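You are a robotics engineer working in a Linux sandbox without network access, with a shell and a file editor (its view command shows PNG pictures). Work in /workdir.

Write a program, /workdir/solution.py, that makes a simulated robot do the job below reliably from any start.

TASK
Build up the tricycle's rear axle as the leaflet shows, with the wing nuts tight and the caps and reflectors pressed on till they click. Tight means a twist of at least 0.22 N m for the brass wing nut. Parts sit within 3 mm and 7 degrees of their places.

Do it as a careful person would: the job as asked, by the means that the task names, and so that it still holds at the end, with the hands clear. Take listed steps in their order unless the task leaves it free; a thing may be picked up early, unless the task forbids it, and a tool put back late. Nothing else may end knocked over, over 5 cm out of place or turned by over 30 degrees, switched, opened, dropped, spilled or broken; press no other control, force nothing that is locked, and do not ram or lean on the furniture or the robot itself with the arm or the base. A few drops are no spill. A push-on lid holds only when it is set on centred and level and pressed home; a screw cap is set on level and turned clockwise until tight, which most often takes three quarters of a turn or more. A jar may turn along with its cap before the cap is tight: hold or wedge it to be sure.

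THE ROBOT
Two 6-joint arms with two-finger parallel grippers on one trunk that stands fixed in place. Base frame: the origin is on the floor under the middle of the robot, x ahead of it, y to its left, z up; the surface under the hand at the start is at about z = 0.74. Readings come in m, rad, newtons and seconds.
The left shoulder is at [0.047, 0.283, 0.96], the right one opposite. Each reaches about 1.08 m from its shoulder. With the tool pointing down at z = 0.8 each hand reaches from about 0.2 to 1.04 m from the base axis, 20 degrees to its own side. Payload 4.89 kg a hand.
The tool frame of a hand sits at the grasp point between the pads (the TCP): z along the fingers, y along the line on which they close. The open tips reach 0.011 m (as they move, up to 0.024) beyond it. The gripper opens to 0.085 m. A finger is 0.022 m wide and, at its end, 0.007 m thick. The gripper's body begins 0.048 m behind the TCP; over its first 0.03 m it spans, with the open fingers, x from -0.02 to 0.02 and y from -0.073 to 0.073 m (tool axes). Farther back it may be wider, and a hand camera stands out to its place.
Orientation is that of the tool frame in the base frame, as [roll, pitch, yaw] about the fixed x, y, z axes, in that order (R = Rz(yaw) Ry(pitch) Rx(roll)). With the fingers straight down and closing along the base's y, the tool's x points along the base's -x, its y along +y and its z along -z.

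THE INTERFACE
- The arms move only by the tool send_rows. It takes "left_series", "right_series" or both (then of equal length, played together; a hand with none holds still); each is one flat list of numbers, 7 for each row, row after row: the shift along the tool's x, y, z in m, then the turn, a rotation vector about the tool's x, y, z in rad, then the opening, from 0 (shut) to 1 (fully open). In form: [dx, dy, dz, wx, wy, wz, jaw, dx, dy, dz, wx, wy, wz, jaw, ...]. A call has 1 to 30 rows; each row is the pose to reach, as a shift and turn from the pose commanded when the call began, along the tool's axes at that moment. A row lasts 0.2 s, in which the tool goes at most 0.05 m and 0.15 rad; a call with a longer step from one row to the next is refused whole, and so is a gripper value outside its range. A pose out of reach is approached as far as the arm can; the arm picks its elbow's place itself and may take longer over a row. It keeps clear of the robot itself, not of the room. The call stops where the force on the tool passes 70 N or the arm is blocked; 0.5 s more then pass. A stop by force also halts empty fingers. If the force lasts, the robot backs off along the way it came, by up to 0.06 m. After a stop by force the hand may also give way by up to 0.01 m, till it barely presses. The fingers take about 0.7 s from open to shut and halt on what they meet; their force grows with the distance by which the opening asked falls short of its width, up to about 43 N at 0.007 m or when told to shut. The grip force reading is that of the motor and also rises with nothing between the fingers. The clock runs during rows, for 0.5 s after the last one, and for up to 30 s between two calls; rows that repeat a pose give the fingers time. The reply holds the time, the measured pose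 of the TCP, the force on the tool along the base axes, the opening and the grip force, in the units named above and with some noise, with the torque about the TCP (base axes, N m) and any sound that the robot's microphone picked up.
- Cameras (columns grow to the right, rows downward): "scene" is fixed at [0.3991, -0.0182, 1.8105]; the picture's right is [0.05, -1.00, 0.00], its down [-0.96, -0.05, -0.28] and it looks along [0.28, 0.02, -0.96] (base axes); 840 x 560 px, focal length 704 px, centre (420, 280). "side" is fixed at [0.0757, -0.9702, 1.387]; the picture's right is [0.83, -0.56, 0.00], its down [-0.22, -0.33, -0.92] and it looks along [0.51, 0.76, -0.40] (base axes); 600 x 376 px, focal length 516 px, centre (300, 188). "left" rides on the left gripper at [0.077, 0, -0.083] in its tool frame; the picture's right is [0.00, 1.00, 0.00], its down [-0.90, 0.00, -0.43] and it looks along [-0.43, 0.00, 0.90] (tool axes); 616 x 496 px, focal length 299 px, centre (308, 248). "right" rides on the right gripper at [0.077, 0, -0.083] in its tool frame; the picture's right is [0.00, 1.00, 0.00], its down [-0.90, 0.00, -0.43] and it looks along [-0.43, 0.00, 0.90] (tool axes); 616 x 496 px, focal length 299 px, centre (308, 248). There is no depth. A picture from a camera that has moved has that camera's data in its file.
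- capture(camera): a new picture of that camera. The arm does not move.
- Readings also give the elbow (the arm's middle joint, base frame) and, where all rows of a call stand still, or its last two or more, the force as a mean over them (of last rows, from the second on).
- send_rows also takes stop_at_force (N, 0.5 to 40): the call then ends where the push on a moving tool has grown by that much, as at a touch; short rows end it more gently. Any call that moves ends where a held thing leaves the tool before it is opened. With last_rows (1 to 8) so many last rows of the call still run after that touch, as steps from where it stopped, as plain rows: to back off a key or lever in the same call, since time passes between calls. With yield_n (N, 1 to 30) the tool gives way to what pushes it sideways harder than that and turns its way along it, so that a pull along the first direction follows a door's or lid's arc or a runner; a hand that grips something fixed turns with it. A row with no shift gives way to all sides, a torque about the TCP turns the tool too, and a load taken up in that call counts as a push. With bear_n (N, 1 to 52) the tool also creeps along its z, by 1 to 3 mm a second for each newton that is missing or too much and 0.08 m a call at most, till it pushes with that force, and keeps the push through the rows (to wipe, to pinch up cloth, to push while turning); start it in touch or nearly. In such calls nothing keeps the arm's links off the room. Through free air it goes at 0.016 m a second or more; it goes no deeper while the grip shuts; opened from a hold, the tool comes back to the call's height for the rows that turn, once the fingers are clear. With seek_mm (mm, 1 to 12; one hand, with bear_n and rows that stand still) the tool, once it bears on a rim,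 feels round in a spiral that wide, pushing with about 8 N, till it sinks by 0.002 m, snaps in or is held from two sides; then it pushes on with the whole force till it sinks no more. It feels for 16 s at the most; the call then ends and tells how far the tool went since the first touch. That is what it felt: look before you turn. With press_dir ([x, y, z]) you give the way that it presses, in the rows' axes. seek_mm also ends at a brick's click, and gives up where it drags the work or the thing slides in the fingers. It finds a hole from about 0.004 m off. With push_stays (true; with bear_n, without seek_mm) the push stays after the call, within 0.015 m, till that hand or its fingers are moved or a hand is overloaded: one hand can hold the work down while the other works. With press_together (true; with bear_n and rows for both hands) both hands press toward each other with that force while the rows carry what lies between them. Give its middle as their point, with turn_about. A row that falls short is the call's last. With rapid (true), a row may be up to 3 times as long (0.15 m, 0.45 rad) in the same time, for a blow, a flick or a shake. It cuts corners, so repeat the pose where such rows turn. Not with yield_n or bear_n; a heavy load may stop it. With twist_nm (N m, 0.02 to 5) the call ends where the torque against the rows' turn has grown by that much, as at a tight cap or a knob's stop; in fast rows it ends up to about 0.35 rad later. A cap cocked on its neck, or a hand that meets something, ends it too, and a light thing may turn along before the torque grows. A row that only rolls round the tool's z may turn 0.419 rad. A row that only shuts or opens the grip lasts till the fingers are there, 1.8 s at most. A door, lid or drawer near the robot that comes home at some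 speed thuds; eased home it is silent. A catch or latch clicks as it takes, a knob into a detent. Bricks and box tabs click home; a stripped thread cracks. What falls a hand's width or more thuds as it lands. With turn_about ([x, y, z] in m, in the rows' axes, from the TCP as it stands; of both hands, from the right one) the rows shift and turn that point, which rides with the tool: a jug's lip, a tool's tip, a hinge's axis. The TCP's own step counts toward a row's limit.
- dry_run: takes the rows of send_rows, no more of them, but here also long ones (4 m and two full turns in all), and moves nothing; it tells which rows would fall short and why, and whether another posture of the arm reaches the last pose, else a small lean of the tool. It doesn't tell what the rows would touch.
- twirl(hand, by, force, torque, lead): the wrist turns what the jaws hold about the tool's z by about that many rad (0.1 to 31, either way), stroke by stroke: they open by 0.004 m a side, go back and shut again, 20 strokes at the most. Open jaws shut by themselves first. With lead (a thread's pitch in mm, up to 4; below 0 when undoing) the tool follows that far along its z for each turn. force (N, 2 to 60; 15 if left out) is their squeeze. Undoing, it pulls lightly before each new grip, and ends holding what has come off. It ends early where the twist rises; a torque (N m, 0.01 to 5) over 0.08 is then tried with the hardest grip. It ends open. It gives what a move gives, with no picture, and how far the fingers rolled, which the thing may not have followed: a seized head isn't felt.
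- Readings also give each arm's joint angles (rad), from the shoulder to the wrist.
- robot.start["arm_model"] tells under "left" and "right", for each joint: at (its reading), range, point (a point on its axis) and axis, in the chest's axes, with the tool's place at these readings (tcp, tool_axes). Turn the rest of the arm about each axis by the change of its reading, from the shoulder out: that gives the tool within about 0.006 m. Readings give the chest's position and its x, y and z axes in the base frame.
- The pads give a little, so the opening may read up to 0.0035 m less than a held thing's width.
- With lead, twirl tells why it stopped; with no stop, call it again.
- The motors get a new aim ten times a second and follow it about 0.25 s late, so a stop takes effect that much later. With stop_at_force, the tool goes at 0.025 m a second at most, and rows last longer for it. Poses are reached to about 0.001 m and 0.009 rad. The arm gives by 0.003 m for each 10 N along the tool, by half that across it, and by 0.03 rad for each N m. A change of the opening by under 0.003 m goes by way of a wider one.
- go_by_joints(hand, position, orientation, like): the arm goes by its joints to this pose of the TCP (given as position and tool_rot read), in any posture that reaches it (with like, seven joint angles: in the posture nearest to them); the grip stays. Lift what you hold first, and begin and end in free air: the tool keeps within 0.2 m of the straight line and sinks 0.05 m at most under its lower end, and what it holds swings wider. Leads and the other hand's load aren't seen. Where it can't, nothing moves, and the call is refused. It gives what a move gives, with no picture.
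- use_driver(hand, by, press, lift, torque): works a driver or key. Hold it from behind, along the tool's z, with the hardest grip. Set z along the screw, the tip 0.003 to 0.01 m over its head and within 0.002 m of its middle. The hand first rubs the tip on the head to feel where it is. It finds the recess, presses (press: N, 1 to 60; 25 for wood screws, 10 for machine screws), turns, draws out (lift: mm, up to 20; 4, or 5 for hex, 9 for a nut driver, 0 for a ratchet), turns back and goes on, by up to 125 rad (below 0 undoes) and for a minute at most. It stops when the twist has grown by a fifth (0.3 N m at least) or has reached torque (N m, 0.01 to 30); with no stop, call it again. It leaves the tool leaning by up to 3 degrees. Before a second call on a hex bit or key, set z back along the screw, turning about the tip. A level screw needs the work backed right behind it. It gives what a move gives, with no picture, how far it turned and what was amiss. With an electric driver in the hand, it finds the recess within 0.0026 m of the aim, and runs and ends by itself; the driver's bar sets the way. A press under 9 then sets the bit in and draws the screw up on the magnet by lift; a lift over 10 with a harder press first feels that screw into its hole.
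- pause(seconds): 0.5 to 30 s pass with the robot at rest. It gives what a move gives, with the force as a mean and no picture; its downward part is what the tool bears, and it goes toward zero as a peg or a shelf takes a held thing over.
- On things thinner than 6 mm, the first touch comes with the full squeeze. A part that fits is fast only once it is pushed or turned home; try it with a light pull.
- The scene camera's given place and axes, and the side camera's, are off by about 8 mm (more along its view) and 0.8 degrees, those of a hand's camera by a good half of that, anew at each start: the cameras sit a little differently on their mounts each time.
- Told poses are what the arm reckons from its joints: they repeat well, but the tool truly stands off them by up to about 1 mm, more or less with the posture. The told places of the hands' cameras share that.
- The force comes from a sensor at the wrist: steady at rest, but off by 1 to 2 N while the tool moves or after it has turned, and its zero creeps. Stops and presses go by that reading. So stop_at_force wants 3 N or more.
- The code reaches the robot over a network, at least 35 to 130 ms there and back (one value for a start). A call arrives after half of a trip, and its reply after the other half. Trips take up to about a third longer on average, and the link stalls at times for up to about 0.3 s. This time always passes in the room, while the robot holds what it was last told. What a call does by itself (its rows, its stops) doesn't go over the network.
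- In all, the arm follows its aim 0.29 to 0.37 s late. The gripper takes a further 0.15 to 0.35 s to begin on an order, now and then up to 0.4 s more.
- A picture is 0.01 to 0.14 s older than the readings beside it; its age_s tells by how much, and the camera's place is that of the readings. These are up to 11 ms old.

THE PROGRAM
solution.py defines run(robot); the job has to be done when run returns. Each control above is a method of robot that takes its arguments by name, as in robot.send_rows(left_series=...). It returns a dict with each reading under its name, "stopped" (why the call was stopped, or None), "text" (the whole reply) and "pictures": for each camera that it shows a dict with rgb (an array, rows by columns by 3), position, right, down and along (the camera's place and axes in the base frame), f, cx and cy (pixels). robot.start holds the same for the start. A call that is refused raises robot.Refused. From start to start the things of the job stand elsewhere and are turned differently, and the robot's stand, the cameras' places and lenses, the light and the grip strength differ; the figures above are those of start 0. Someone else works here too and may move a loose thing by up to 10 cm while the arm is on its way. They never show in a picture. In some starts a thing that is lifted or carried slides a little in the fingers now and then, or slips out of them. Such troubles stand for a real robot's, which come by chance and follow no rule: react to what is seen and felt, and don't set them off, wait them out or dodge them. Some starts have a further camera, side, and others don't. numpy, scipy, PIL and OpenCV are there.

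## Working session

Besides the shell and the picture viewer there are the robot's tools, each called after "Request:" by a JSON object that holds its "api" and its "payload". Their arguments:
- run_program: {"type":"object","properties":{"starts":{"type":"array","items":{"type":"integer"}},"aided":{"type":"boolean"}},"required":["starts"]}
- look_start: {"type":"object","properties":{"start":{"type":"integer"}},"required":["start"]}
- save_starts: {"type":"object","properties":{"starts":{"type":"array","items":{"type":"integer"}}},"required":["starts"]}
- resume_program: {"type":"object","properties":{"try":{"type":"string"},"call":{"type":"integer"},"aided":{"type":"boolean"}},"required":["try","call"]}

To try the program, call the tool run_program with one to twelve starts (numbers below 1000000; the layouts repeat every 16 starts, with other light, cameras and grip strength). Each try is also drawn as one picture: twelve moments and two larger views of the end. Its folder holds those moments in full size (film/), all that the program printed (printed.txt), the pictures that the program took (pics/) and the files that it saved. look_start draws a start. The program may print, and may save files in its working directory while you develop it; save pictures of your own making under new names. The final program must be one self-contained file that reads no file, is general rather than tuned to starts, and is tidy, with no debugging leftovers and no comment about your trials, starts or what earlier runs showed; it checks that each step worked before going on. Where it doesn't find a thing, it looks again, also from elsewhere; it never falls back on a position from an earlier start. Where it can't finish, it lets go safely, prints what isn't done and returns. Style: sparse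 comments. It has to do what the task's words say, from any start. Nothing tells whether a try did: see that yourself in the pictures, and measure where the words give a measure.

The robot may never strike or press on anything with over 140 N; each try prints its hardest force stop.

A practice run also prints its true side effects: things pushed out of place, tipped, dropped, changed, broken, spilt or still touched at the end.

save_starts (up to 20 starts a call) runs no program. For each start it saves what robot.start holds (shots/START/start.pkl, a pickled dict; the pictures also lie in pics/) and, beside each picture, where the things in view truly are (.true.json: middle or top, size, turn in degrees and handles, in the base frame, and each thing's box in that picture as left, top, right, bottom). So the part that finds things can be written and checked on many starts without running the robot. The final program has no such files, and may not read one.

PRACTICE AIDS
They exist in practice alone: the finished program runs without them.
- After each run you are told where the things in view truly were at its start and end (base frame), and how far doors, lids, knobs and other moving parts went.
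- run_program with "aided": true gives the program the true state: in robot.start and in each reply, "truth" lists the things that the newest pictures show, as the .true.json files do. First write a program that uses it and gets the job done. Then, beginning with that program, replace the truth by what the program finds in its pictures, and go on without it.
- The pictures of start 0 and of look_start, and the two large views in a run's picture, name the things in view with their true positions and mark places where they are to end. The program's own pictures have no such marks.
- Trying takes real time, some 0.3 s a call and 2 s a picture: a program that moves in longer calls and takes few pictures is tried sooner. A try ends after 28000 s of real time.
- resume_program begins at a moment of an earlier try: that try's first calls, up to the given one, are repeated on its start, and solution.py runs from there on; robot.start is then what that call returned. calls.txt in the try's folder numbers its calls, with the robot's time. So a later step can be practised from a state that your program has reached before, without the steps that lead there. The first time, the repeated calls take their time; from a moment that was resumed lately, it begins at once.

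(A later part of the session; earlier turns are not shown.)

View /workdir/v/scenes1.png

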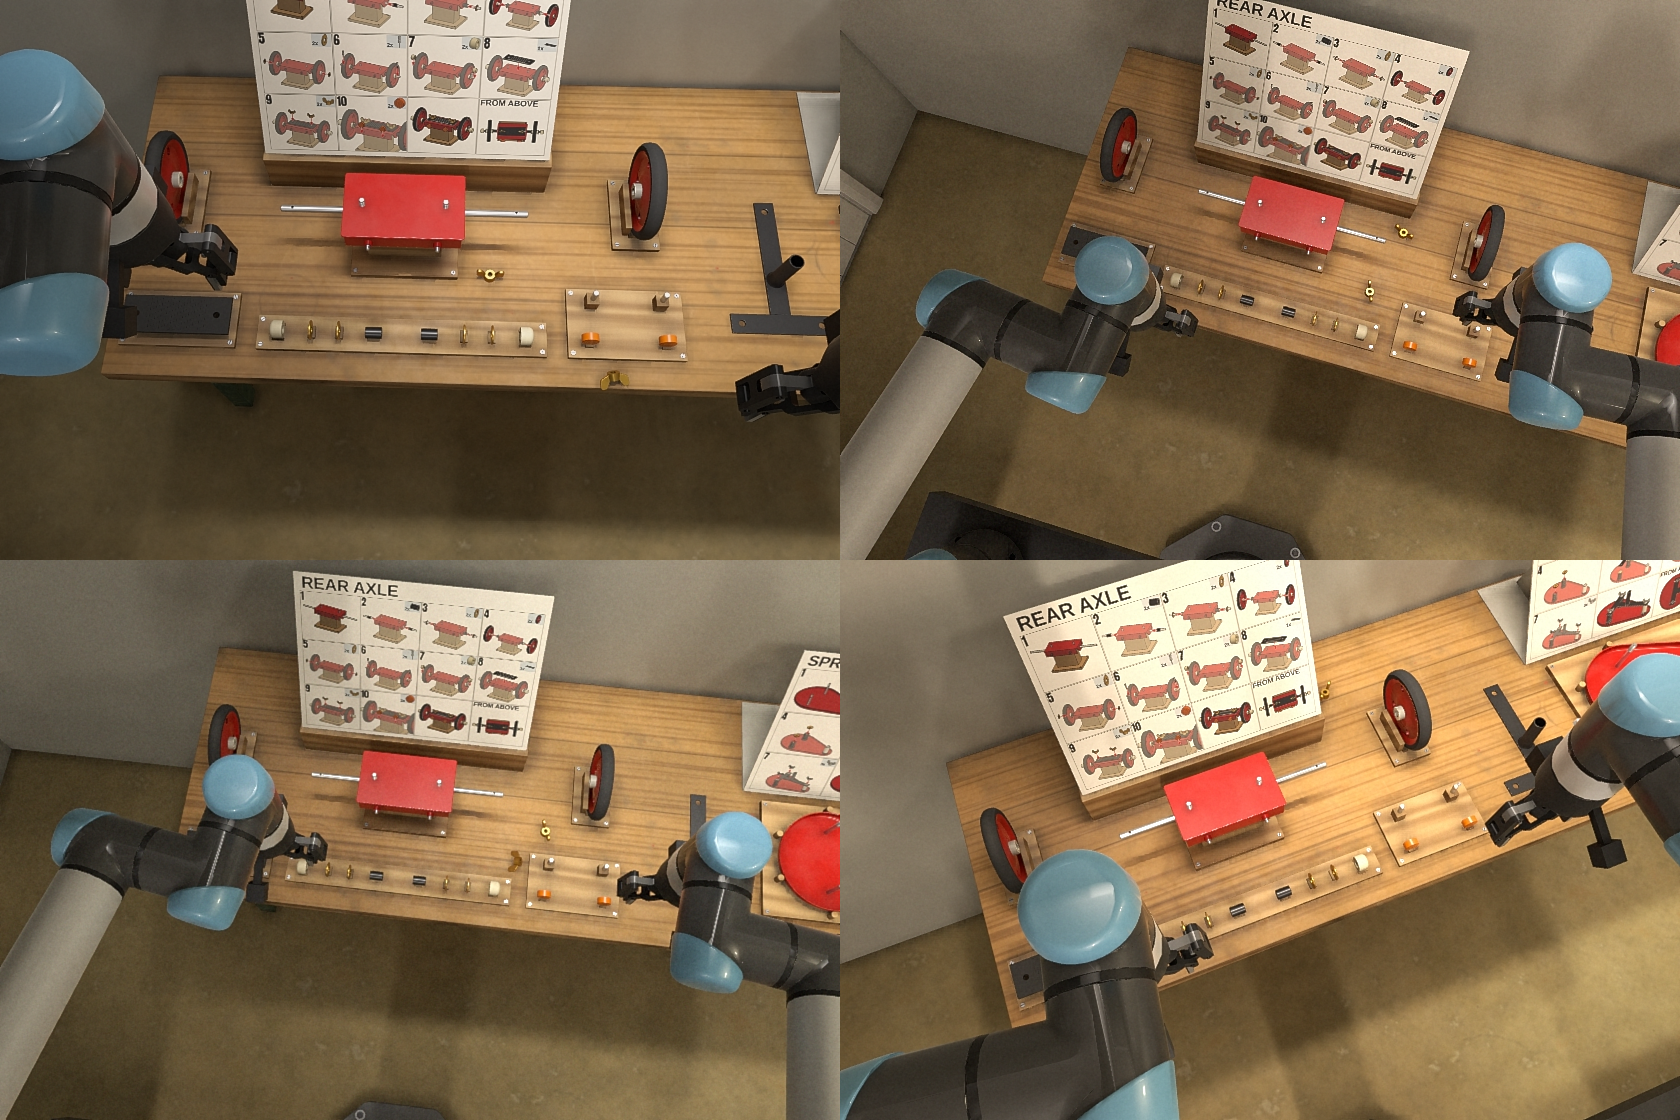

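View /workdir/v/scenes2.png

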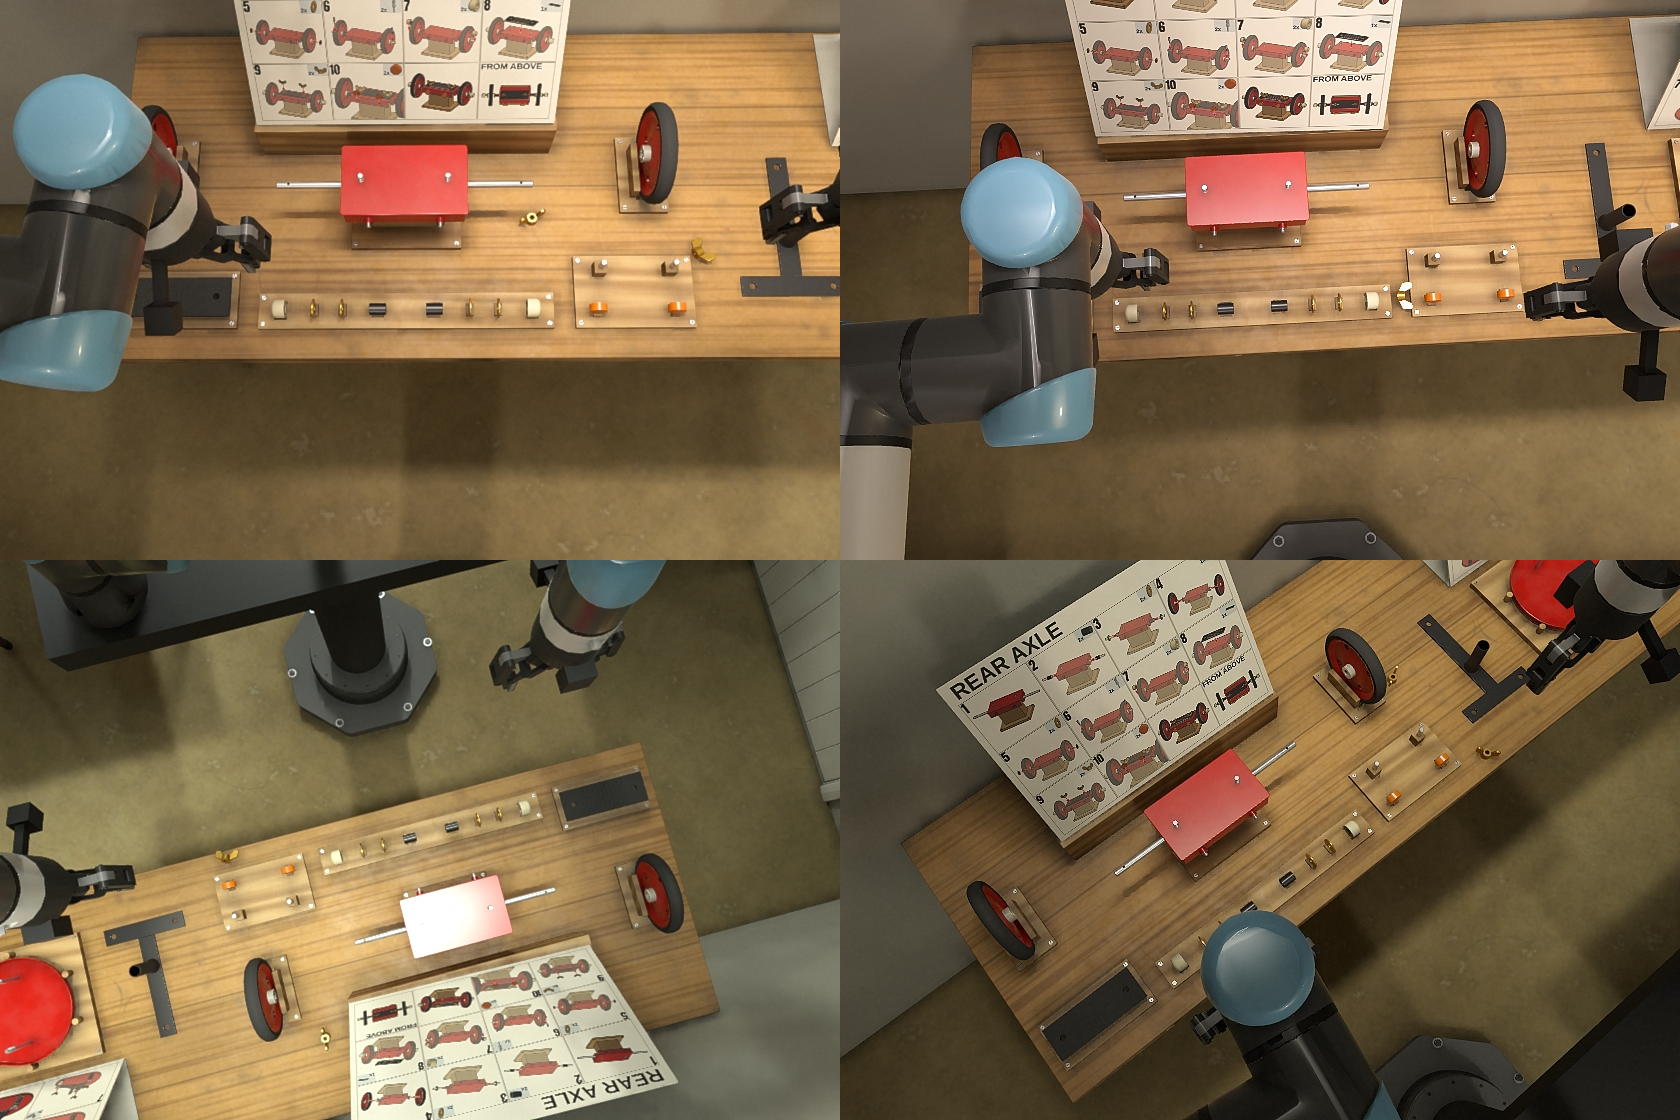

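View /workdir/v/scenes3.png

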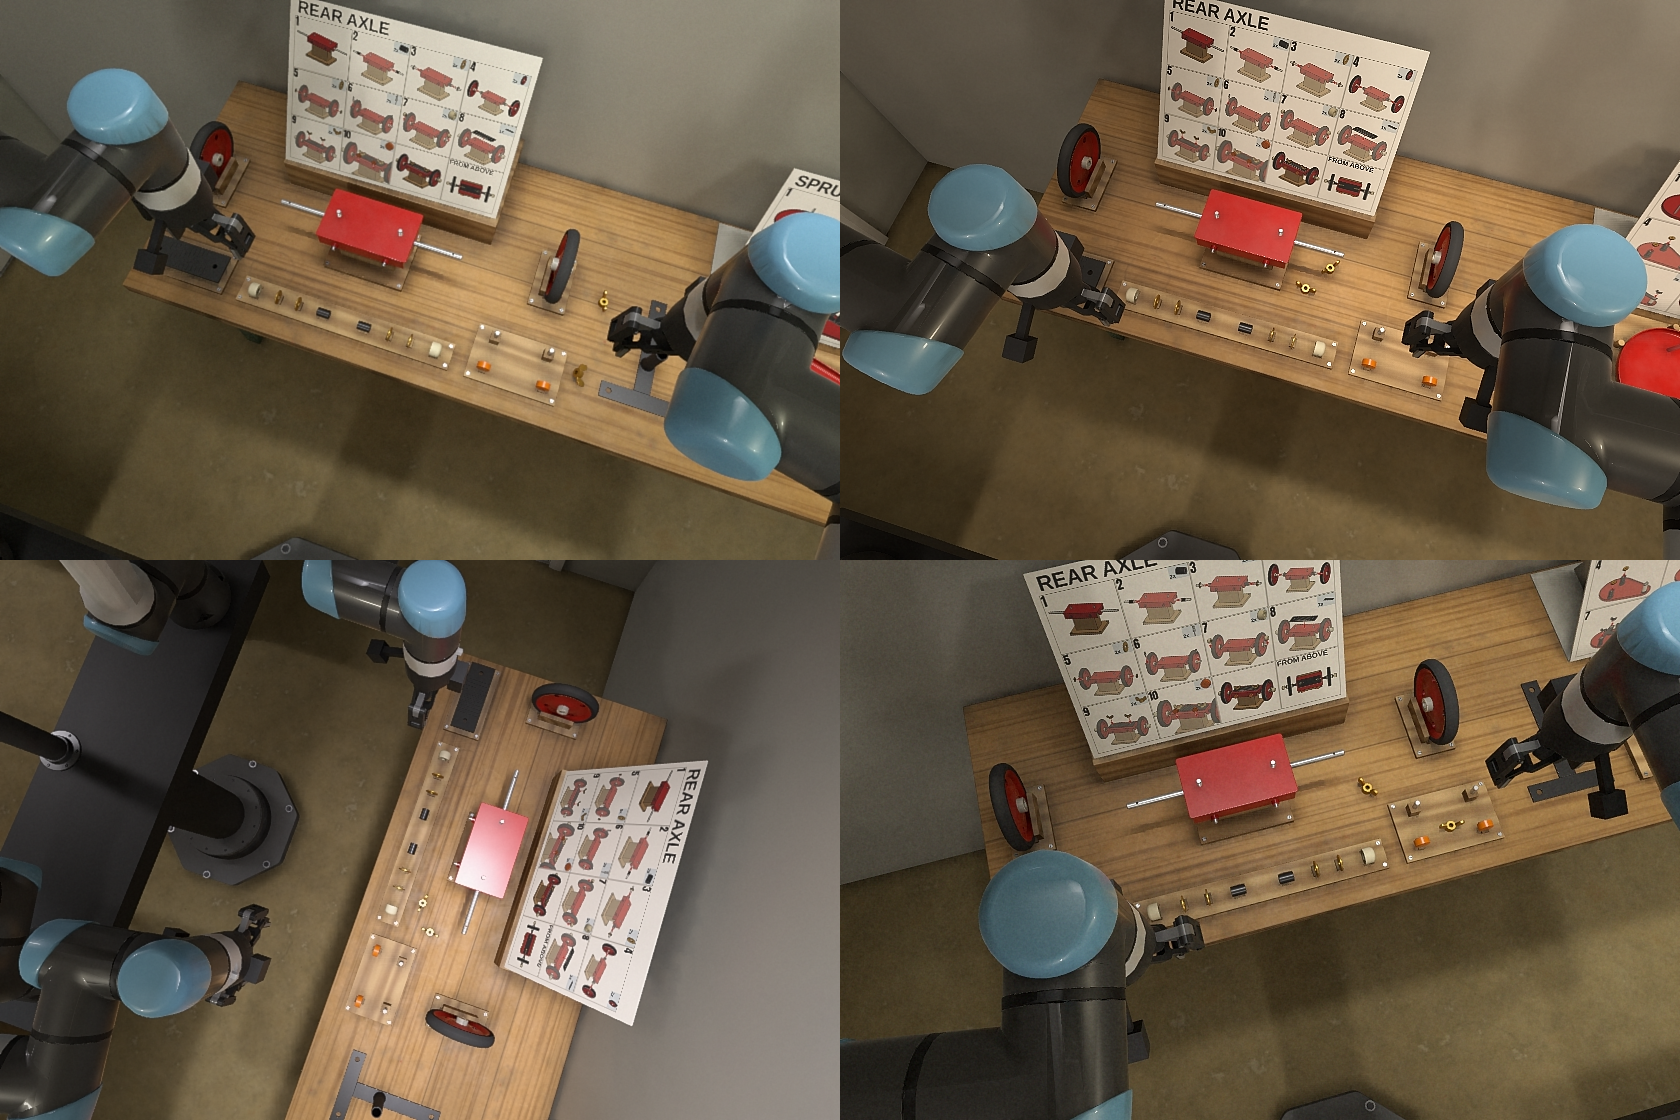

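```bash
cd /workdir && mkdir -p dev && cat > dev/base.py <<'EOF'
import pickle, time
import numpy as np
from scipy.spatial.transform import Rotation as Rot

DOWN = np.diag([-1.0, 1.0, -1.0])
def rx(a): return Rot.from_rotvec([a, 0, 0]).as_matrix()
def ry(a): return Rot.from_rotvec([0, a, 0]).as_matrix()
def rz(a): return Rot.from_rotvec([0, 0, a]).as_matrix()
def V(*a): return np.array(a, float)
rad = np.radians
np.set_printoptions(precision=4, suppress=True, linewidth=160)

class Arm:
    def __init__(self, robot, name):
        self.robot, self.name = robot, name
        self.read(robot.start)
        self.p, self.R = self.mp.copy(), self.mR.copy()
        self.jaw = min(1.0, self.gap / 0.085)
    def read(self, r):
        n = self.name
        self.last = r
        self.mp = np.array(r[n + '_position'])
        self.mR = Rot.from_euler('xyz', r[n + '_tool_rot']).as_matrix()
        self.f = np.array(r[n + '_contact_force'])
        self.tq = np.array(r[n + '_wrist_torque'])
        self.gap = r[n + '_finger_gap']
        self.q = np.array(r[n + '_joint angles'])
    def sync(self):
        self.p, self.R = self.mp.copy(), self.mR.copy()
    def rows(self, poses, **kw):
        flat = []
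        for p, R, j in poses:
            flat += list(self.R.T @ (p - self.p)) + list(Rot.from_matrix(self.R.T @ R).as_rotvec()) + [j]
        r = self.robot.send_rows(**{self.name + '_series': [float(x) for x in flat]}, **kw)
        self.read(r)
        self.p, self.R, self.jaw = poses[-1][0].copy(), poses[-1][1].copy(), poses[-1][2]
        if r['stopped']:
            print('STOP', r['stopped'])
            self.sync()
        return r
    def move(self, p=None, R=None, jaw=None, step=0.04, turn=0.14, hold=0, **kw):
        p = self.p if p is None else np.array(p, float)
        R = self.R if R is None else R
        jaw = self.jaw if jaw is None else jaw
        w = Rot.from_matrix(self.R.T @ R).as_rotvec()
        n = int(max(1, np.ceil(np.linalg.norm(p - self.p) / step), np.ceil(np.linalg.norm(w) / turn)))
        P = [(self.p + (p - self.p) * k / n, self.R @ Rot.from_rotvec(w * k / n).as_matrix(), jaw) for k in range(1, n + 1)]
        P += [P[-1]] * hold
        for i in range(0, len(P), 30):
            r = self.rows(P[i:i + 30], **kw)
            if r['stopped']: break
        return r
    def shot(self, tag):
        r = self.robot.capture(camera=self.name)
        pic = r['pictures'][self.name]
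        pic = dict(pic); pic['tcp'] = self.mp; pic['R'] = self.mR; pic['gap'] = self.gap
        pickle.dump(pic, open(f'{tag}.pkl', 'wb'))
        return pic
CAMP = V(0.077, 0, -0.083)
CAMA = V(-0.4289, 0, 0.9034)
def look_pose(target, R, dist):
    return np.array(target) - R @ (CAMP + CAMA * dist)
EOF
cat > dev/e1.py <<'EOF'
def run(robot):
    L, Rr = Arm(robot, 'left'), Arm(robot, 'right')
    print([m for m in dir(robot) if not m.startswith('_')])
    t = time.time()
    r = L.move(V(0.6, 0.35, 1.15))
    print(time.time() - t, r.keys(), list(r['pictures']), r['text'])
    R = rz(np.pi) @ DOWN
    R = ry(rad(-30)) @ DOWN
    for i, (y, z) in enumerate([(0.04, 0.97), (0.13, 1.02), (-0.05, 1.02), (0.13, 0.92), (-0.05, 0.92)]):
        t = time.time()
        r = Rr.move(look_pose(V(1.0 + (z - 0.97) * 0.5, y, z), R, 0.32 if i == 0 else 0.2), R)
        t1 = time.time()
        Rr.shot(f'leaf{i}')
        print(t1 - t, time.time() - t1, Rr.p, Rr.mp, Rr.q)
    print(r['text'])
EOF
cat dev/base.py dev/e1.py > solution.py
python3 - <<'EOF'
import pickle, numpy as np
def ray(p,u,v): 
    d=p['along']+p['right']*(u-p['cx'])/p['f']+p['down']*(v-p['cy'])/p['f']; return p['position'],d/np.linalg.norm(d)
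def tri(rs):
    A=sum(np.eye(3)-np.outer(d,d) for o,d in rs); b=sum((np.eye(3)-np.outer(d,d))@o for o,d in rs); return np.linalg.solve(A,b)
P={s:pickle.load(open(f'/workdir/shots/{s}/start.pkl','rb'))['pictures']['scene'] for s in range(16)}
print('top right',tri([ray(P[6],554,37),ray(P[2],461,553),ray(P[12],542,58),ray(P[13],590,52)]))
print('bot right',tri([ray(P[6],531,190),ray(P[2],398,438),ray(P[12],499,217),ray(P[13],535,216)]))
print('bot left',tri([ray(P[6],303,166),ray(P[2],591,300),ray(P[12],286,159),ray(P[13],318,158)]))
print('axle r',tri([ray(P[6],502,234),ray(P[2],379,379),ray(P[12],461,257),ray(P[13],503,254)]))
print('axle l',tri([ray(P[6],312,215),ray(P[2],540,264),ray(P[12],281,202),ray(P[13],316,205)]))
for s in range(16): print(s,P[s]['position'],P[s]['f'], [pickle.load(open(f'/workdir/shots/{s}/start.pkl','rb'))['pictures'][h]['f'] for h in ('left','right')])
EOF
```

```text
top right [ 1.04300978 -0.16243791  1.08523745]
bot right [ 0.8944577  -0.16591823  0.82612231]
bot left [0.89546061 0.25820695 0.816904  ]
axle r [ 0.79706641 -0.12693458  0.8327964 ]
axle l [0.79312332 0.22057687 0.83559841]
0 [ 0.3991 -0.0182  1.8105] 703.8 [299.2, 299.2]
1 [ 0.3668 -0.1635  1.7987] 611.6 [299.2, 299.2]
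2 [ 0.8835 -0.1147  1.8402] 590.4 [299.2, 299.2]
3 [0.5283 0.0538 1.827 ] 592.6 [299.2, 299.2]
4 [0.3583 0.0987 1.7806] 753.4 [299.2, 299.2]
5 [ 3.4110e-01 -6.0000e-04  2.1556e+00] 769.3 [299.2, 299.2]
6 [ 0.2933 -0.0424  2.144 ] 769.3 [299.2, 299.2]
7 [0.3637 0.1492 1.8009] 670.3 [299.2, 299.2]
8 [0.3928 0.0208 1.8304] 768.0 [299.2, 299.2]
9 [0.492  0.1493 1.8512] 738.1 [299.2, 299.2]
10 [ 0.7347 -0.0181  1.853 ] 603.1 [299.2, 299.2]
11 [0.4883 0.2461 1.8475] 676.1 [299.2, 299.2]
12 [ 0.351  -0.1888  1.8157] 602.0 [299.2, 299.2]
13 [ 0.3704 -0.0922  1.7917] 585.4 [299.2, 299.2]
14 [ 0.7339 -0.0448  1.84  ] 504.8 [299.2, 299.2]
15 [0.4224 0.0964 1.8171] 674.6 [299.2, 299.2]
```

```bash
cd /workdir && sed -i 's/V(1.0 + (z - 0.97) \* 0.5, y, z)/V(0.979 + (z - 0.97) * 0.56, y, z)/; s/(0.04, 0.97), (0.13, 1.02), (-0.05, 1.02), (0.13, 0.92), (-0.05, 0.92)/(0.04, 1.03), (0.14, 1.05), (-0.06, 1.05), (0.14, 0.95), (-0.06, 0.95)/; s/else 0.2)/else 0.17)/; s/V(0.6, 0.35, 1.15)/V(0.55, 0.55, 1.15)/' dev/e1.py && cat dev/base.py dev/e1.py > solution.py
```

```text
(no output)
```

Request:
{"api": "run_program", "payload": {"starts": [0], "aided": true}}

```text
start 0: the program ran to its end; ended at 13 s after 11 calls; force stops 0; side effects: none; picture: runs/002_start0/film.png
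truly, at the start (base frame, m): axle spacer middle [0.643, 0.08, 0.757], turned 0.0 degrees; axle washer middle [0.643, 0.13, 0.763], turned 0.0 degrees; axle washer middle [0.643, 0.17, 0.763], turned 0.0 degrees; repainted wheel middle [0.85, 0.39, 0.82], turned 0.0 degrees; linch pin middle [0.7, -0.235, 0.772], turned -90.0 degrees; axle spacer middle [0.643, 0.0, 0.757], turned 0.0 degrees; axle washer middle [0.643, -0.05, 0.763], turned 0.0 degrees; axle washer middle [0.643, -0.09, 0.763], turned 0.0 degrees; repainted wheel middle [0.85, -0.31, 0.82], turned 0.0 degrees; linch pin middle [0.7, -0.335, 0.772], turned -90.0 degrees; rubber tread middle [0.66, 0.365, 0.764], turned -90.0 degrees; axle cap middle [0.643, 0.219, 0.762], turned 0.0 degrees; tail reflector middle [0.642, -0.23, 0.761], turned -90.0 degrees; brass wing nut middle [0.821, -0.148, 0.751], turned 147.0 degrees; axle cap middle [0.643, -0.14, 0.762], turned 0.0 degrees; tail reflector middle [0.642, -0.34, 0.761], turned -90.0 degrees
truly, at the end (base frame, m): axle spacer middle [0.643, 0.08, 0.757], turned 0.0 degrees; axle washer middle [0.643, 0.13, 0.763], turned 0.0 degrees; axle washer middle [0.643, 0.17, 0.763], turned 0.0 degrees; repainted wheel middle [0.85, 0.39, 0.82], turned 0.0 degrees; linch pin middle [0.7, -0.235, 0.772], turned -90.0 degrees; axle spacer middle [0.643, 0.0, 0.757], turned 0.0 degrees; axle washer middle [0.643, -0.05, 0.763], turned 0.0 degrees; axle washer middle [0.643, -0.09, 0.763], turned 0.0 degrees; repainted wheel middle [0.85, -0.31, 0.82], turned 0.0 degrees; linch pin middle [0.7, -0.335, 0.772], turned -90.0 degrees; rubber tread middle [0.66, 0.365, 0.764], turned -90.0 degrees; axle cap middle [0.643, 0.219, 0.762], turned 0.0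 degrees; tail reflector middle [0.642, -0.23, 0.761], turned -90.0 degrees; brass wing nut middle [0.821, -0.148, 0.751], turned 147.0 degrees; axle cap middle [0.643, -0.14, 0.762], turned 0.0 degrees; tail reflector middle [0.642, -0.34, 0.761], turned -90.0 degrees
ght_tool_rot', 'right_contact_force', 'right_wrist_torque', 'right_finger_gap', 'right_grasp_force', 'right_joint angles', 'right_elbow', "left joints allow a turn about the tool's z of", 'chest position', 'chest axes', 'truth', 'pictures']) [] t: 2.5
left_position: [0.5498, 0.5507, 1.1503]
left_tool_rot: [-3.138, 0.0, 3.142]
left_contact_force: [0.0, 0.0, -0.2]
left_wrist_torque: [0.02, -0.01, 0.01]
left_finger_gap: 0.0851
left_grasp_force: 0.0
left_joint angles: [-0.529, -0.007, 0.0, 1.559, 1.552, 1.567, -0.531]
left_elbow: [0.061, 0.4121, 1.3851]
right_position: [0.6224, -0.3571, 1.0822]
right_tool_rot: [-3.14, 0.002, 3.141]
right_contact_force: [0.0, -0.7, -0.2]
right_wrist_torque: [0.1, -0.01, -0.01]
right_finger_gap: 0.0851
right_grasp_force: 0.1
right_joint angles: [-0.127, 0.145, 0.0, 1.571, 1.719, 1.573, -0.127]
right_elbow: [0.1222, -0.421, 1.3811]
left joints allow a turn about the tool's z of: [2.443, -3.491]
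chest position: [-0.0001, -0.0001, 0.9602]
chest axes: [[1.0, 0.0001, 0.0], [-0.0001, 1.0, 0.0], [0.0, 0.0, 1.0]]
2.1453561782836914 1.2577362060546875 [0.8574 0.04   1.1784] [0.8565 0.0404 1.1783] [0.435 1.    0.    0.169 1.648 1.784 0.382]
0.925687313079834 0.7309799194335938 [0.9921 0.14   1.1132] [0.8624 0.0445 1.1738] [0.436 1.059 0.    0.068 1.614 1.787 0.382]
1.1265017986297607 0.7916860580444336 [ 0.9921 -0.06    1.1132] [ 0.863  -0.1557  1.1739] [0.185 0.599 0.    0.916 2.037 1.663 0.161]
1.1119945049285889 0.8432822227478027 [0.9361 0.14   1.0132] [0.8072 0.0446 1.0736] [0.468 0.747 0.    0.915 2.14  1.803 0.412]
1.5138914585113525 0.7513232231140137 [ 0.9361 -0.06    1.0132] [ 0.807  -0.1558  1.0743] [0.201 0.489 0.    1.344 2.354 1.672 0.173]
t: 12.6
left_position: [0.5501, 0.55, 1.1502]
left_tool_rot: [-3.141, 0.0, -3.141]
left_contact_force: [-0.5, 0.2, 0.6]
left_wrist_torque: [-0.05, -0.05, 0.0]
left_finger_gap: 0.0851
left_grasp_force: 0.1
left_joint angles: [-0.527, -0.007, 0.0, 1.56, 1.552, 1.571, -0.527]
left_elbow: [0.061, 0.4121, 1.3851]
right_position: [0.807, -0.1558, 1.0743]
right_tool_rot: [-3.142, 0.531, -3.14]
right_contact_force: [0.0, 0.0, 1.0]
right_wrist_torque: [-0.01, 0.04, -0.02]
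right_finger_gap: 0.0851
right_grasp_force: 0.1
right_joint angles: [0.201, 0.489, 0.0, 1.344, 2.354, 1.672, 0.173]
right_elbow: [0.2541, -0.373, 1.335]
right joints allow a turn about the tool's z of: [2.793, -3.142]
chest position: [-0.0001, -0.0002, 0.9602]
chest axes: [[1.0, -0.0001, 0.0], [0.0001, 1.0, 0.0], [0.0, 0.0, 1.0]]
```

```bash
cd /workdir && ls runs/002_start0 runs/002_start0/*/ && head -c 1500 runs/002_start0/printed.txt; cat runs/002_start0/calls.txt | cut -c1-200; python3 -c "
from PIL import Image
import glob
fs=sorted(glob.glob('runs/002_start0/pics/*right.png'))
print(fs)
im=Image.open(fs[-2]).rotate(180).resize((1232,992),Image.LANCZOS); im.save('v/a.png')
im=Image.open(fs[-5]).rotate(180).resize((1232,992),Image.LANCZOS); im.save('v/b.png')
"
```

```text
runs/002_start0:
calls.txt
film
film.png
leaf0.pkl
leaf1.pkl
leaf2.pkl
leaf3.pkl
leaf4.pkl
pics
printed.txt
solution.py

runs/002_start0/film/:
00_0s.png
01_0s.png
02_6s.png
03_6s.png
04_6s.png
05_6s.png
06_11s.png
07_11s.png
08_11s.png
09_11s.png
10_13s.png
11_13s.png

runs/002_start0/pics/:
000_left.json
000_left.png
000_right.json
000_right.png
000_scene.json
000_scene.png
000_side.json
000_side.png
004_right.json
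004_right.png
006_right.json
006_right.png
008_right.json
008_right.png
010_right.json
010_right.png
013_right.json
013_right.png
['Refused', 'start']
1.954254388809204 dict_keys(['stopped', 'text', 't', 'left_position', 'left_tool_rot', 'left_contact_force', 'left_wrist_torque', 'left_finger_gap', 'left_grasp_force', 'left_joint angles', 'left_elbow', 'right_position', 'right_tool_rot', 'right_contact_force', 'right_wrist_torque', 'right_finger_gap', 'right_grasp_force', 'right_joint angles', 'right_elbow', "left joints allow a turn about the tool's z of", 'chest position', 'chest axes', 'truth', 'pictures']) [] t: 2.5
left_position: [0.5498, 0.5507, 1.1503]
left_tool_rot: [-3.138, 0.0, 3.142]
left_contact_force: [0.0, 0.0, -0.2]
left_wrist_torque: [0.02, -0.01, 0.01]
left_finger_gap: 0.0851
left_grasp_force: 0.0
left_joint angles: [-0.529, -0.007, 0.0, 1.559, 1.552, 1.567, -0.531]
left_elbow: [0.061, 0.4121, 1.3851]
right_position: [0.6224, -0.3571, 1.0822]
right_tool_rot: [-3.14, 0.002, 3.141]
right_contact_force: [0.0, -0.7, -0.2]
right_wrist_torque: [0.1, -0.01, -0.01]
right_finger_gap: 0.0851
right_grasp_force: 0.1
right_joint angles: [-0.127, 0.145, 0.0, 1.571, 1.719, 1.573, -0.127]
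right_elbow: [0.1222, -0.421, 1.3811]
left joints allow a turn about the tool's z of: [2.443, -3.491]
chest position: [-0.0001, -0.0001, 0.9602]
chest axes: [[1.0, 0.0001, 0.0], [-0.0001, 1.0, 0.0], [0.0, 0.0, 1.0]]
2.1453561782836914 1.2577362060546875 [0.8574 0.04   1.1784] [0.8565 0.0404 1.1783] [0.435 1.    0.    0.169 1.648 1.784 0.382]
0.925687313079834 0.7309799194335938 [0.9921 0.14   1.1132] [0.8624 0.0445 1.1 2.5 s send_rows
2 5.6 s send_rows
3 5.7 s capture
4 6.6 s send_rows
5 6.7 s capture
6 8.5 s send_rows
7 8.6 s capture
8 10.5 s send_rows
9 10.7 s capture
10 12.6 s send_rows
11 12.7 s capture
['runs/002_start0/pics/000_right.png', 'runs/002_start0/pics/004_right.png', 'runs/002_start0/pics/006_right.png', 'runs/002_start0/pics/008_right.png', 'runs/002_start0/pics/010_right.png', 'runs/002_start0/pics/013_right.png']
```

View /workdir/v/a.png

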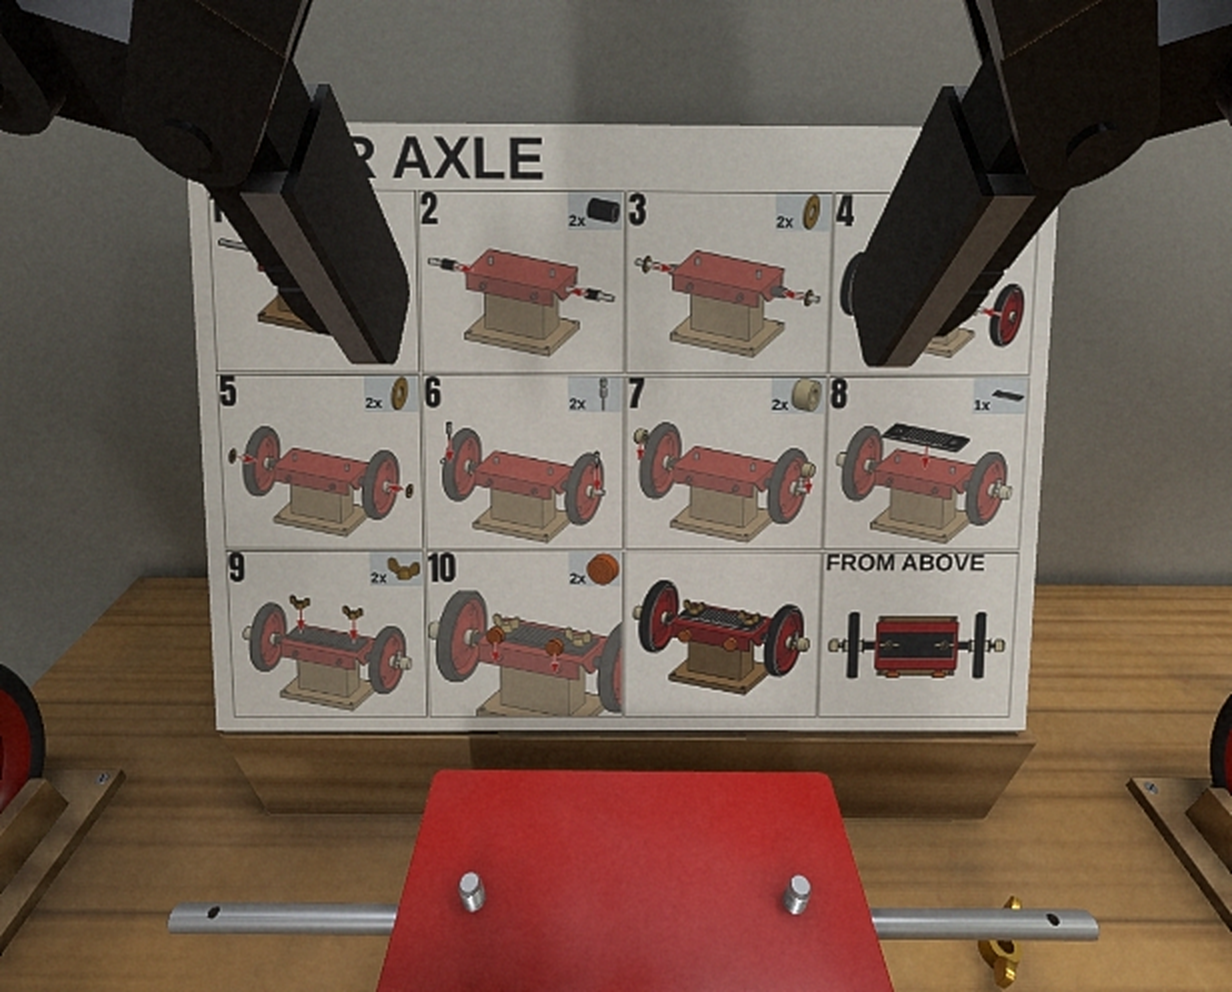

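View /workdir/v/b.png

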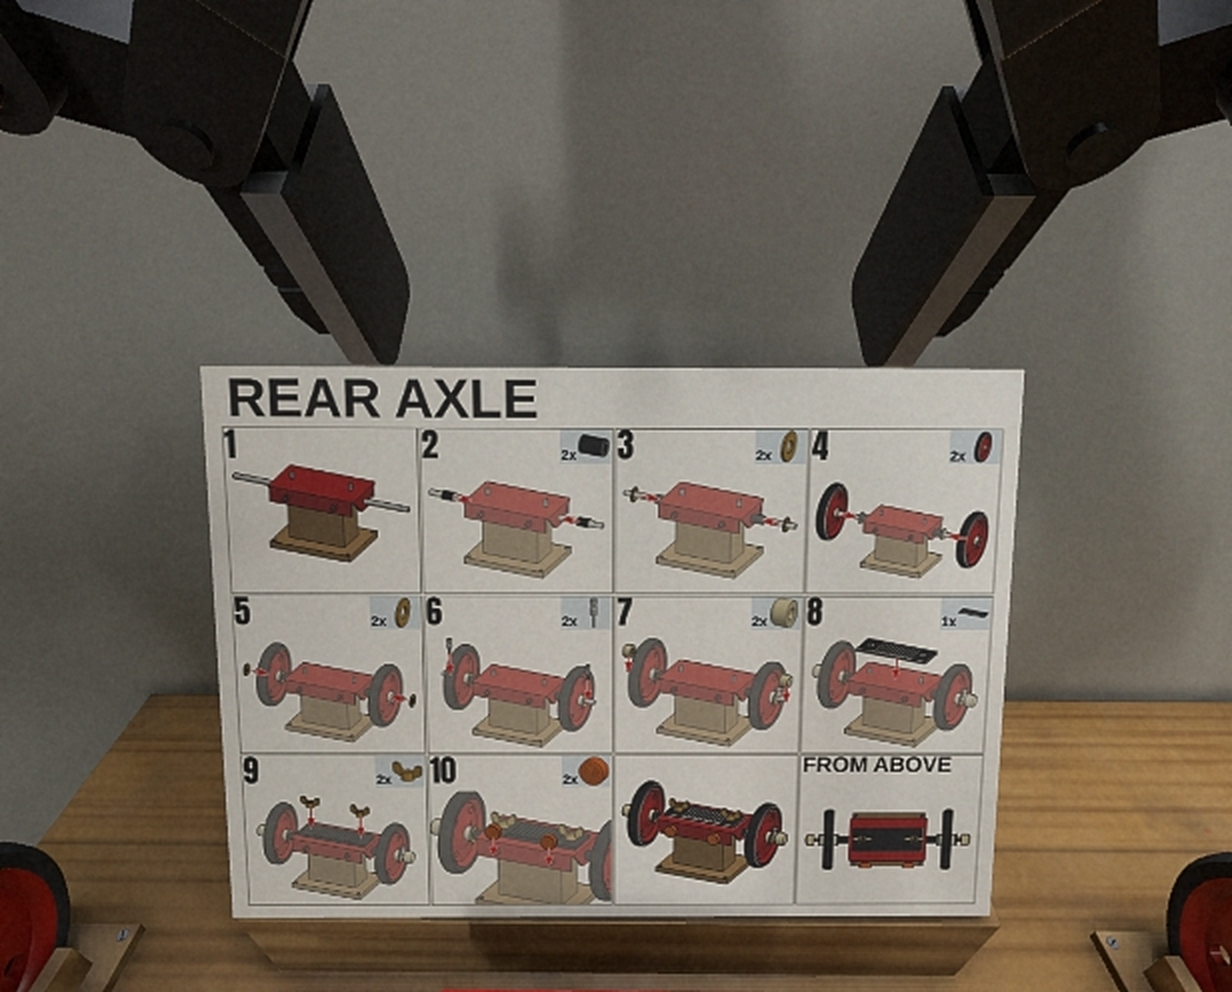

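```bash
cd /workdir && cat >> dev/base.py <<'EOF'

class Kin:
    def __init__(self, start, name):
        m = start['arm_model'][name]
        self.use = [0, 1, 3, 4, 5, 6]
        self.at = np.array(m['at'])[self.use]
        self.lim = np.array(m['range'])[self.use]
        o = np.array(start['chest position'])
        self.pt = np.array(m['point'])[self.use] + o
        self.ax = np.array(m['axis'])[self.use]
        self.ax /= np.linalg.norm(self.ax, axis=1)[:, None]
        self.tcp = np.array(m['tcp']) + o
        self.R0 = Rot.from_matrix(np.array(m['tool_axes']).T).as_matrix()
    def fk(self, q):
        R, t = np.eye(3), np.zeros(3)
        P, A = [], []
        for Ri, c, a in zip(Rot.from_rotvec(self.ax * (q - self.at)[:, None]).as_matrix(), self.pt, self.ax):
            P.append(R @ c + t); A.append(R @ a)
            t = t + R @ (c - Ri @ c); R = R @ Ri
        return R @ self.tcp + t, R @ self.R0, np.array(P), np.array(A)
    def ik(self, p, R, q=None):
        q = (self.at if q is None else q).copy()
        for _ in range(80):
            x, Rx, P, A = self.fk(q)
            e = np.r_[p - x, 0.3 * Rot.from_matrix(R @ Rx.T).as_rotvec()]
            if np.linalg.norm(e) < 2e-4: return q
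            J = np.r_[np.cross(A, x - P).T, 0.3 * A.T]
            d = J.T @ np.linalg.solve(J @ J.T + 1e-4 * np.eye(6), e)
            q = np.clip(q + d * min(1, 0.3 / np.abs(d).max()), self.lim[:, 0], self.lim[:, 1])
        return None
EOF
cat > dev/k1.py <<'EOF'
exec(open('/workdir/dev/base.py').read())
st = pickle.load(open('/workdir/shots/0/start.pkl','rb'))
K={n:Kin(st,n) for n in ('left','right')}
print(K['right'].fk(V(0.201, 0.489, 1.344, 2.354, 1.672, 0.173))[0])
for n in K:
    x,R,P,A=K[n].fk(np.zeros(6)); print(n,x,R,P,A,sep='\n')
for z in (0.76,0.86,0.95,1.05):
  print('z',z)
  for y in np.arange(-0.5,0.45,0.1):
    xs=[x for x in np.arange(0.5,1.15,0.01) if K['right'].ik(V(x,y,z),DOWN) is not None]
    print(' %.1f'%y, round(max(xs),2) if xs else None,end=';')
  print()
EOF
python3 dev/k1.py
```

```text
[ 0.807  -0.1562  1.0747]
left
[0.1598 0.0438 1.7773]
[[-1.      0.0001 -0.    ]
 [ 0.      0.0001 -1.    ]
 [-0.0001 -1.     -0.0001]]
[[0.0599 0.4198 0.9602]
 [0.0599 0.2818 0.9602]
 [0.0599 0.4128 1.3852]
 [0.0599 0.4128 1.7773]
 [0.0599 0.2858 1.7773]
 [0.1599 0.1859 1.7773]]
[[ 0.      0.     -1.    ]
 [ 0.      1.      0.    ]
 [ 0.      1.      0.    ]
 [-0.     -1.      0.    ]
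 [ 1.     -0.      0.0001]
 [ 0.      1.      0.0001]]
right
[ 0.1598 -0.0442  1.7772]
[[-1.     -0.0001  0.    ]
 [ 0.      0.0001  1.    ]
 [-0.0001  1.     -0.0001]]
[[ 0.0599 -0.4202  0.9602]
 [ 0.0599 -0.2822  0.9602]
 [ 0.0599 -0.4132  1.3852]
 [ 0.0598 -0.4132  1.7772]
 [ 0.0598 -0.2862  1.7772]
 [ 0.1598 -0.1862  1.7772]]
[[ 0.      0.      1.    ]
 [ 0.      1.      0.    ]
 [ 0.      1.     -0.    ]
 [-0.     -1.      0.    ]
 [-1.      0.      0.    ]
 [ 0.      1.     -0.0001]]
z 0.76
 -0.5 0.98; -0.4 0.98; -0.3 0.97; -0.2 0.95; -0.1 0.92; -0.0 0.88; 0.1 0.82; 0.2 0.74; 0.3 0.64; 0.4 None;
z 0.86
 -0.5 0.97; -0.4 0.97; -0.3 0.96; -0.2 0.94; -0.1 0.91; -0.0 0.87; 0.1 0.81; 0.2 0.73; 0.3 0.62; 0.4 None;
z 0.95
 -0.5 0.94; -0.4 0.95; -0.3 0.94; -0.2 0.92; -0.1 0.89; -0.0 0.84; 0.1 0.78; 0.2 0.7; 0.3 0.58; 0.4 None;
z 1.05
 -0.5 0.91; -0.4 0.91; -0.3 0.9; -0.2 0.88; -0.1 0.85; -0.0 0.8; 0.1 0.74; 0.2 0.65; 0.3 0.52; 0.4 None;
```

```bash
cd /workdir && cat > dev/e2.py <<'EOF'
def run(robot):
    L, Rr = Arm(robot, 'left'), Arm(robot, 'right')
    L.move(V(0.55, 0.55, 1.15))
    def view(A, tag, tgt, yaw, tilt, d):
        R = rz(rad(yaw)) @ ry(rad(-tilt)) @ DOWN
        p = look_pose(V(*tgt), R, d)
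        A.move(V(A.p[0], A.p[1], max(A.p[2], 0.97)))
        A.move(V(p[0], p[1], max(p[2], 0.97)), R)
        A.move(p, R, hold=2)
        A.shot(tag)
        print(tag, p, A.mp - p, A.q)
        if np.linalg.norm(A.mp - p) > 0.003: A.sync()
    view(Rr, 'rack_a', (0.643, -0.07, 0.76), 0, 15, 0.17)
    view(Rr, 'rack_b', (0.643, -0.07, 0.76), 0, -25, 0.17)
    view(Rr, 'rack_c', (0.643, -0.09, 0.76), 60, 20, 0.17)
    view(Rr, 'rack_d', (0.643, -0.09, 0.76), -70, 20, 0.17)
    view(Rr, 'pins_a', (0.67, -0.285, 0.77), 0, 20, 0.18)
    view(Rr, 'pins_b', (0.67, -0.285, 0.77), -80, 20, 0.18)
    view(Rr, 'pins_c', (0.66, -0.25, 0.77), -150, 15, 0.17)
    view(Rr, 'pins_d', (0.67, -0.285, 0.77), 0, -25, 0.18)
    view(Rr, 'wheel_a', (0.85, -0.31, 0.80), -80, 10, 0.26)
    view(Rr, 'wheel_b', (0.85, -0.31, 0.80), 0, 20, 0.28)
    view(Rr, 'wheel_c', (0.85, -0.31, 0.80), 80, 10, 0.26)
    view(Rr, 'axle_a', (0.79, -0.07, 0.83), 0, 30, 0.19)
    view(Rr, 'axle_b', (0.79, -0.07, 0.83), 70, 25, 0.19)
    view(Rr, 'axle_c', (0.80, -0.07, 0.83), 0, 0, 0.19)
    view(Rr, 'body_a', (0.76, 0.04, 0.83), 0, 40, 0.19)
    view(Rr, 'body_b', (0.8, 0.04, 0.85), 0, 0, 0.2)
    view(Rr, 'nut_a', (0.595, 0.025, 0.75), 0, 0, 0.15)
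    view(Rr, 'nut_b', (0.595, 0.025, 0.75), -50, 35, 0.16)
    view(Rr, 'nut_c', (0.595, 0.025, 0.75), 40, 35, 0.16)
    Rr.move(V(0.55, 0.0, 1.05)); Rr.move(V(0.55, -0.4, 1.05), DOWN)
    view(L, 'tread_a', (0.66, 0.365, 0.76), 0, 30, 0.2)
    view(L, 'tread_b', (0.66, 0.365, 0.76), 0, -25, 0.18)
    view(L, 'tread_c', (0.66, 0.33, 0.76), 80, 25, 0.19)
EOF
cat dev/base.py dev/e2.py > solution.py
cat > dev/mont.py <<'EOF'
import sys, pickle, numpy as np
from PIL import Image, ImageDraw
def load(f):
    if f.endswith('.pkl'): return Image.fromarray(pickle.load(open(f,'rb'))['rgb'])
    return Image.open(f).convert('RGB')
out, cols, scale = sys.argv[1], int(sys.argv[2]), float(sys.argv[3])
crop=None
fs=sys.argv[4:]
if ',' in fs[0]: crop=[int(x) for x in fs[0].split(',')]; fs=fs[1:]
ims=[load(f) for f in fs]
if crop: ims=[i.crop(crop) for i in ims]
ims=[i.resize((int(i.width*scale),int(i.height*scale)),Image.LANCZOS) for i in ims]
w,h=max(i.width for i in ims),max(i.height for i in ims)
M=Image.new('RGB',(w*cols,h*((len(ims)+cols-1)//cols)))
for k,(i,f) in enumerate(zip(ims,fs)):
    ImageDraw.Draw(i).text((3,3),f.split('/')[-1][:-4],fill=(255,255,0)); M.paste(i,(k%cols*w,k//cols*h))
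M.save(out)
EOF
```

```text
(no output)
```

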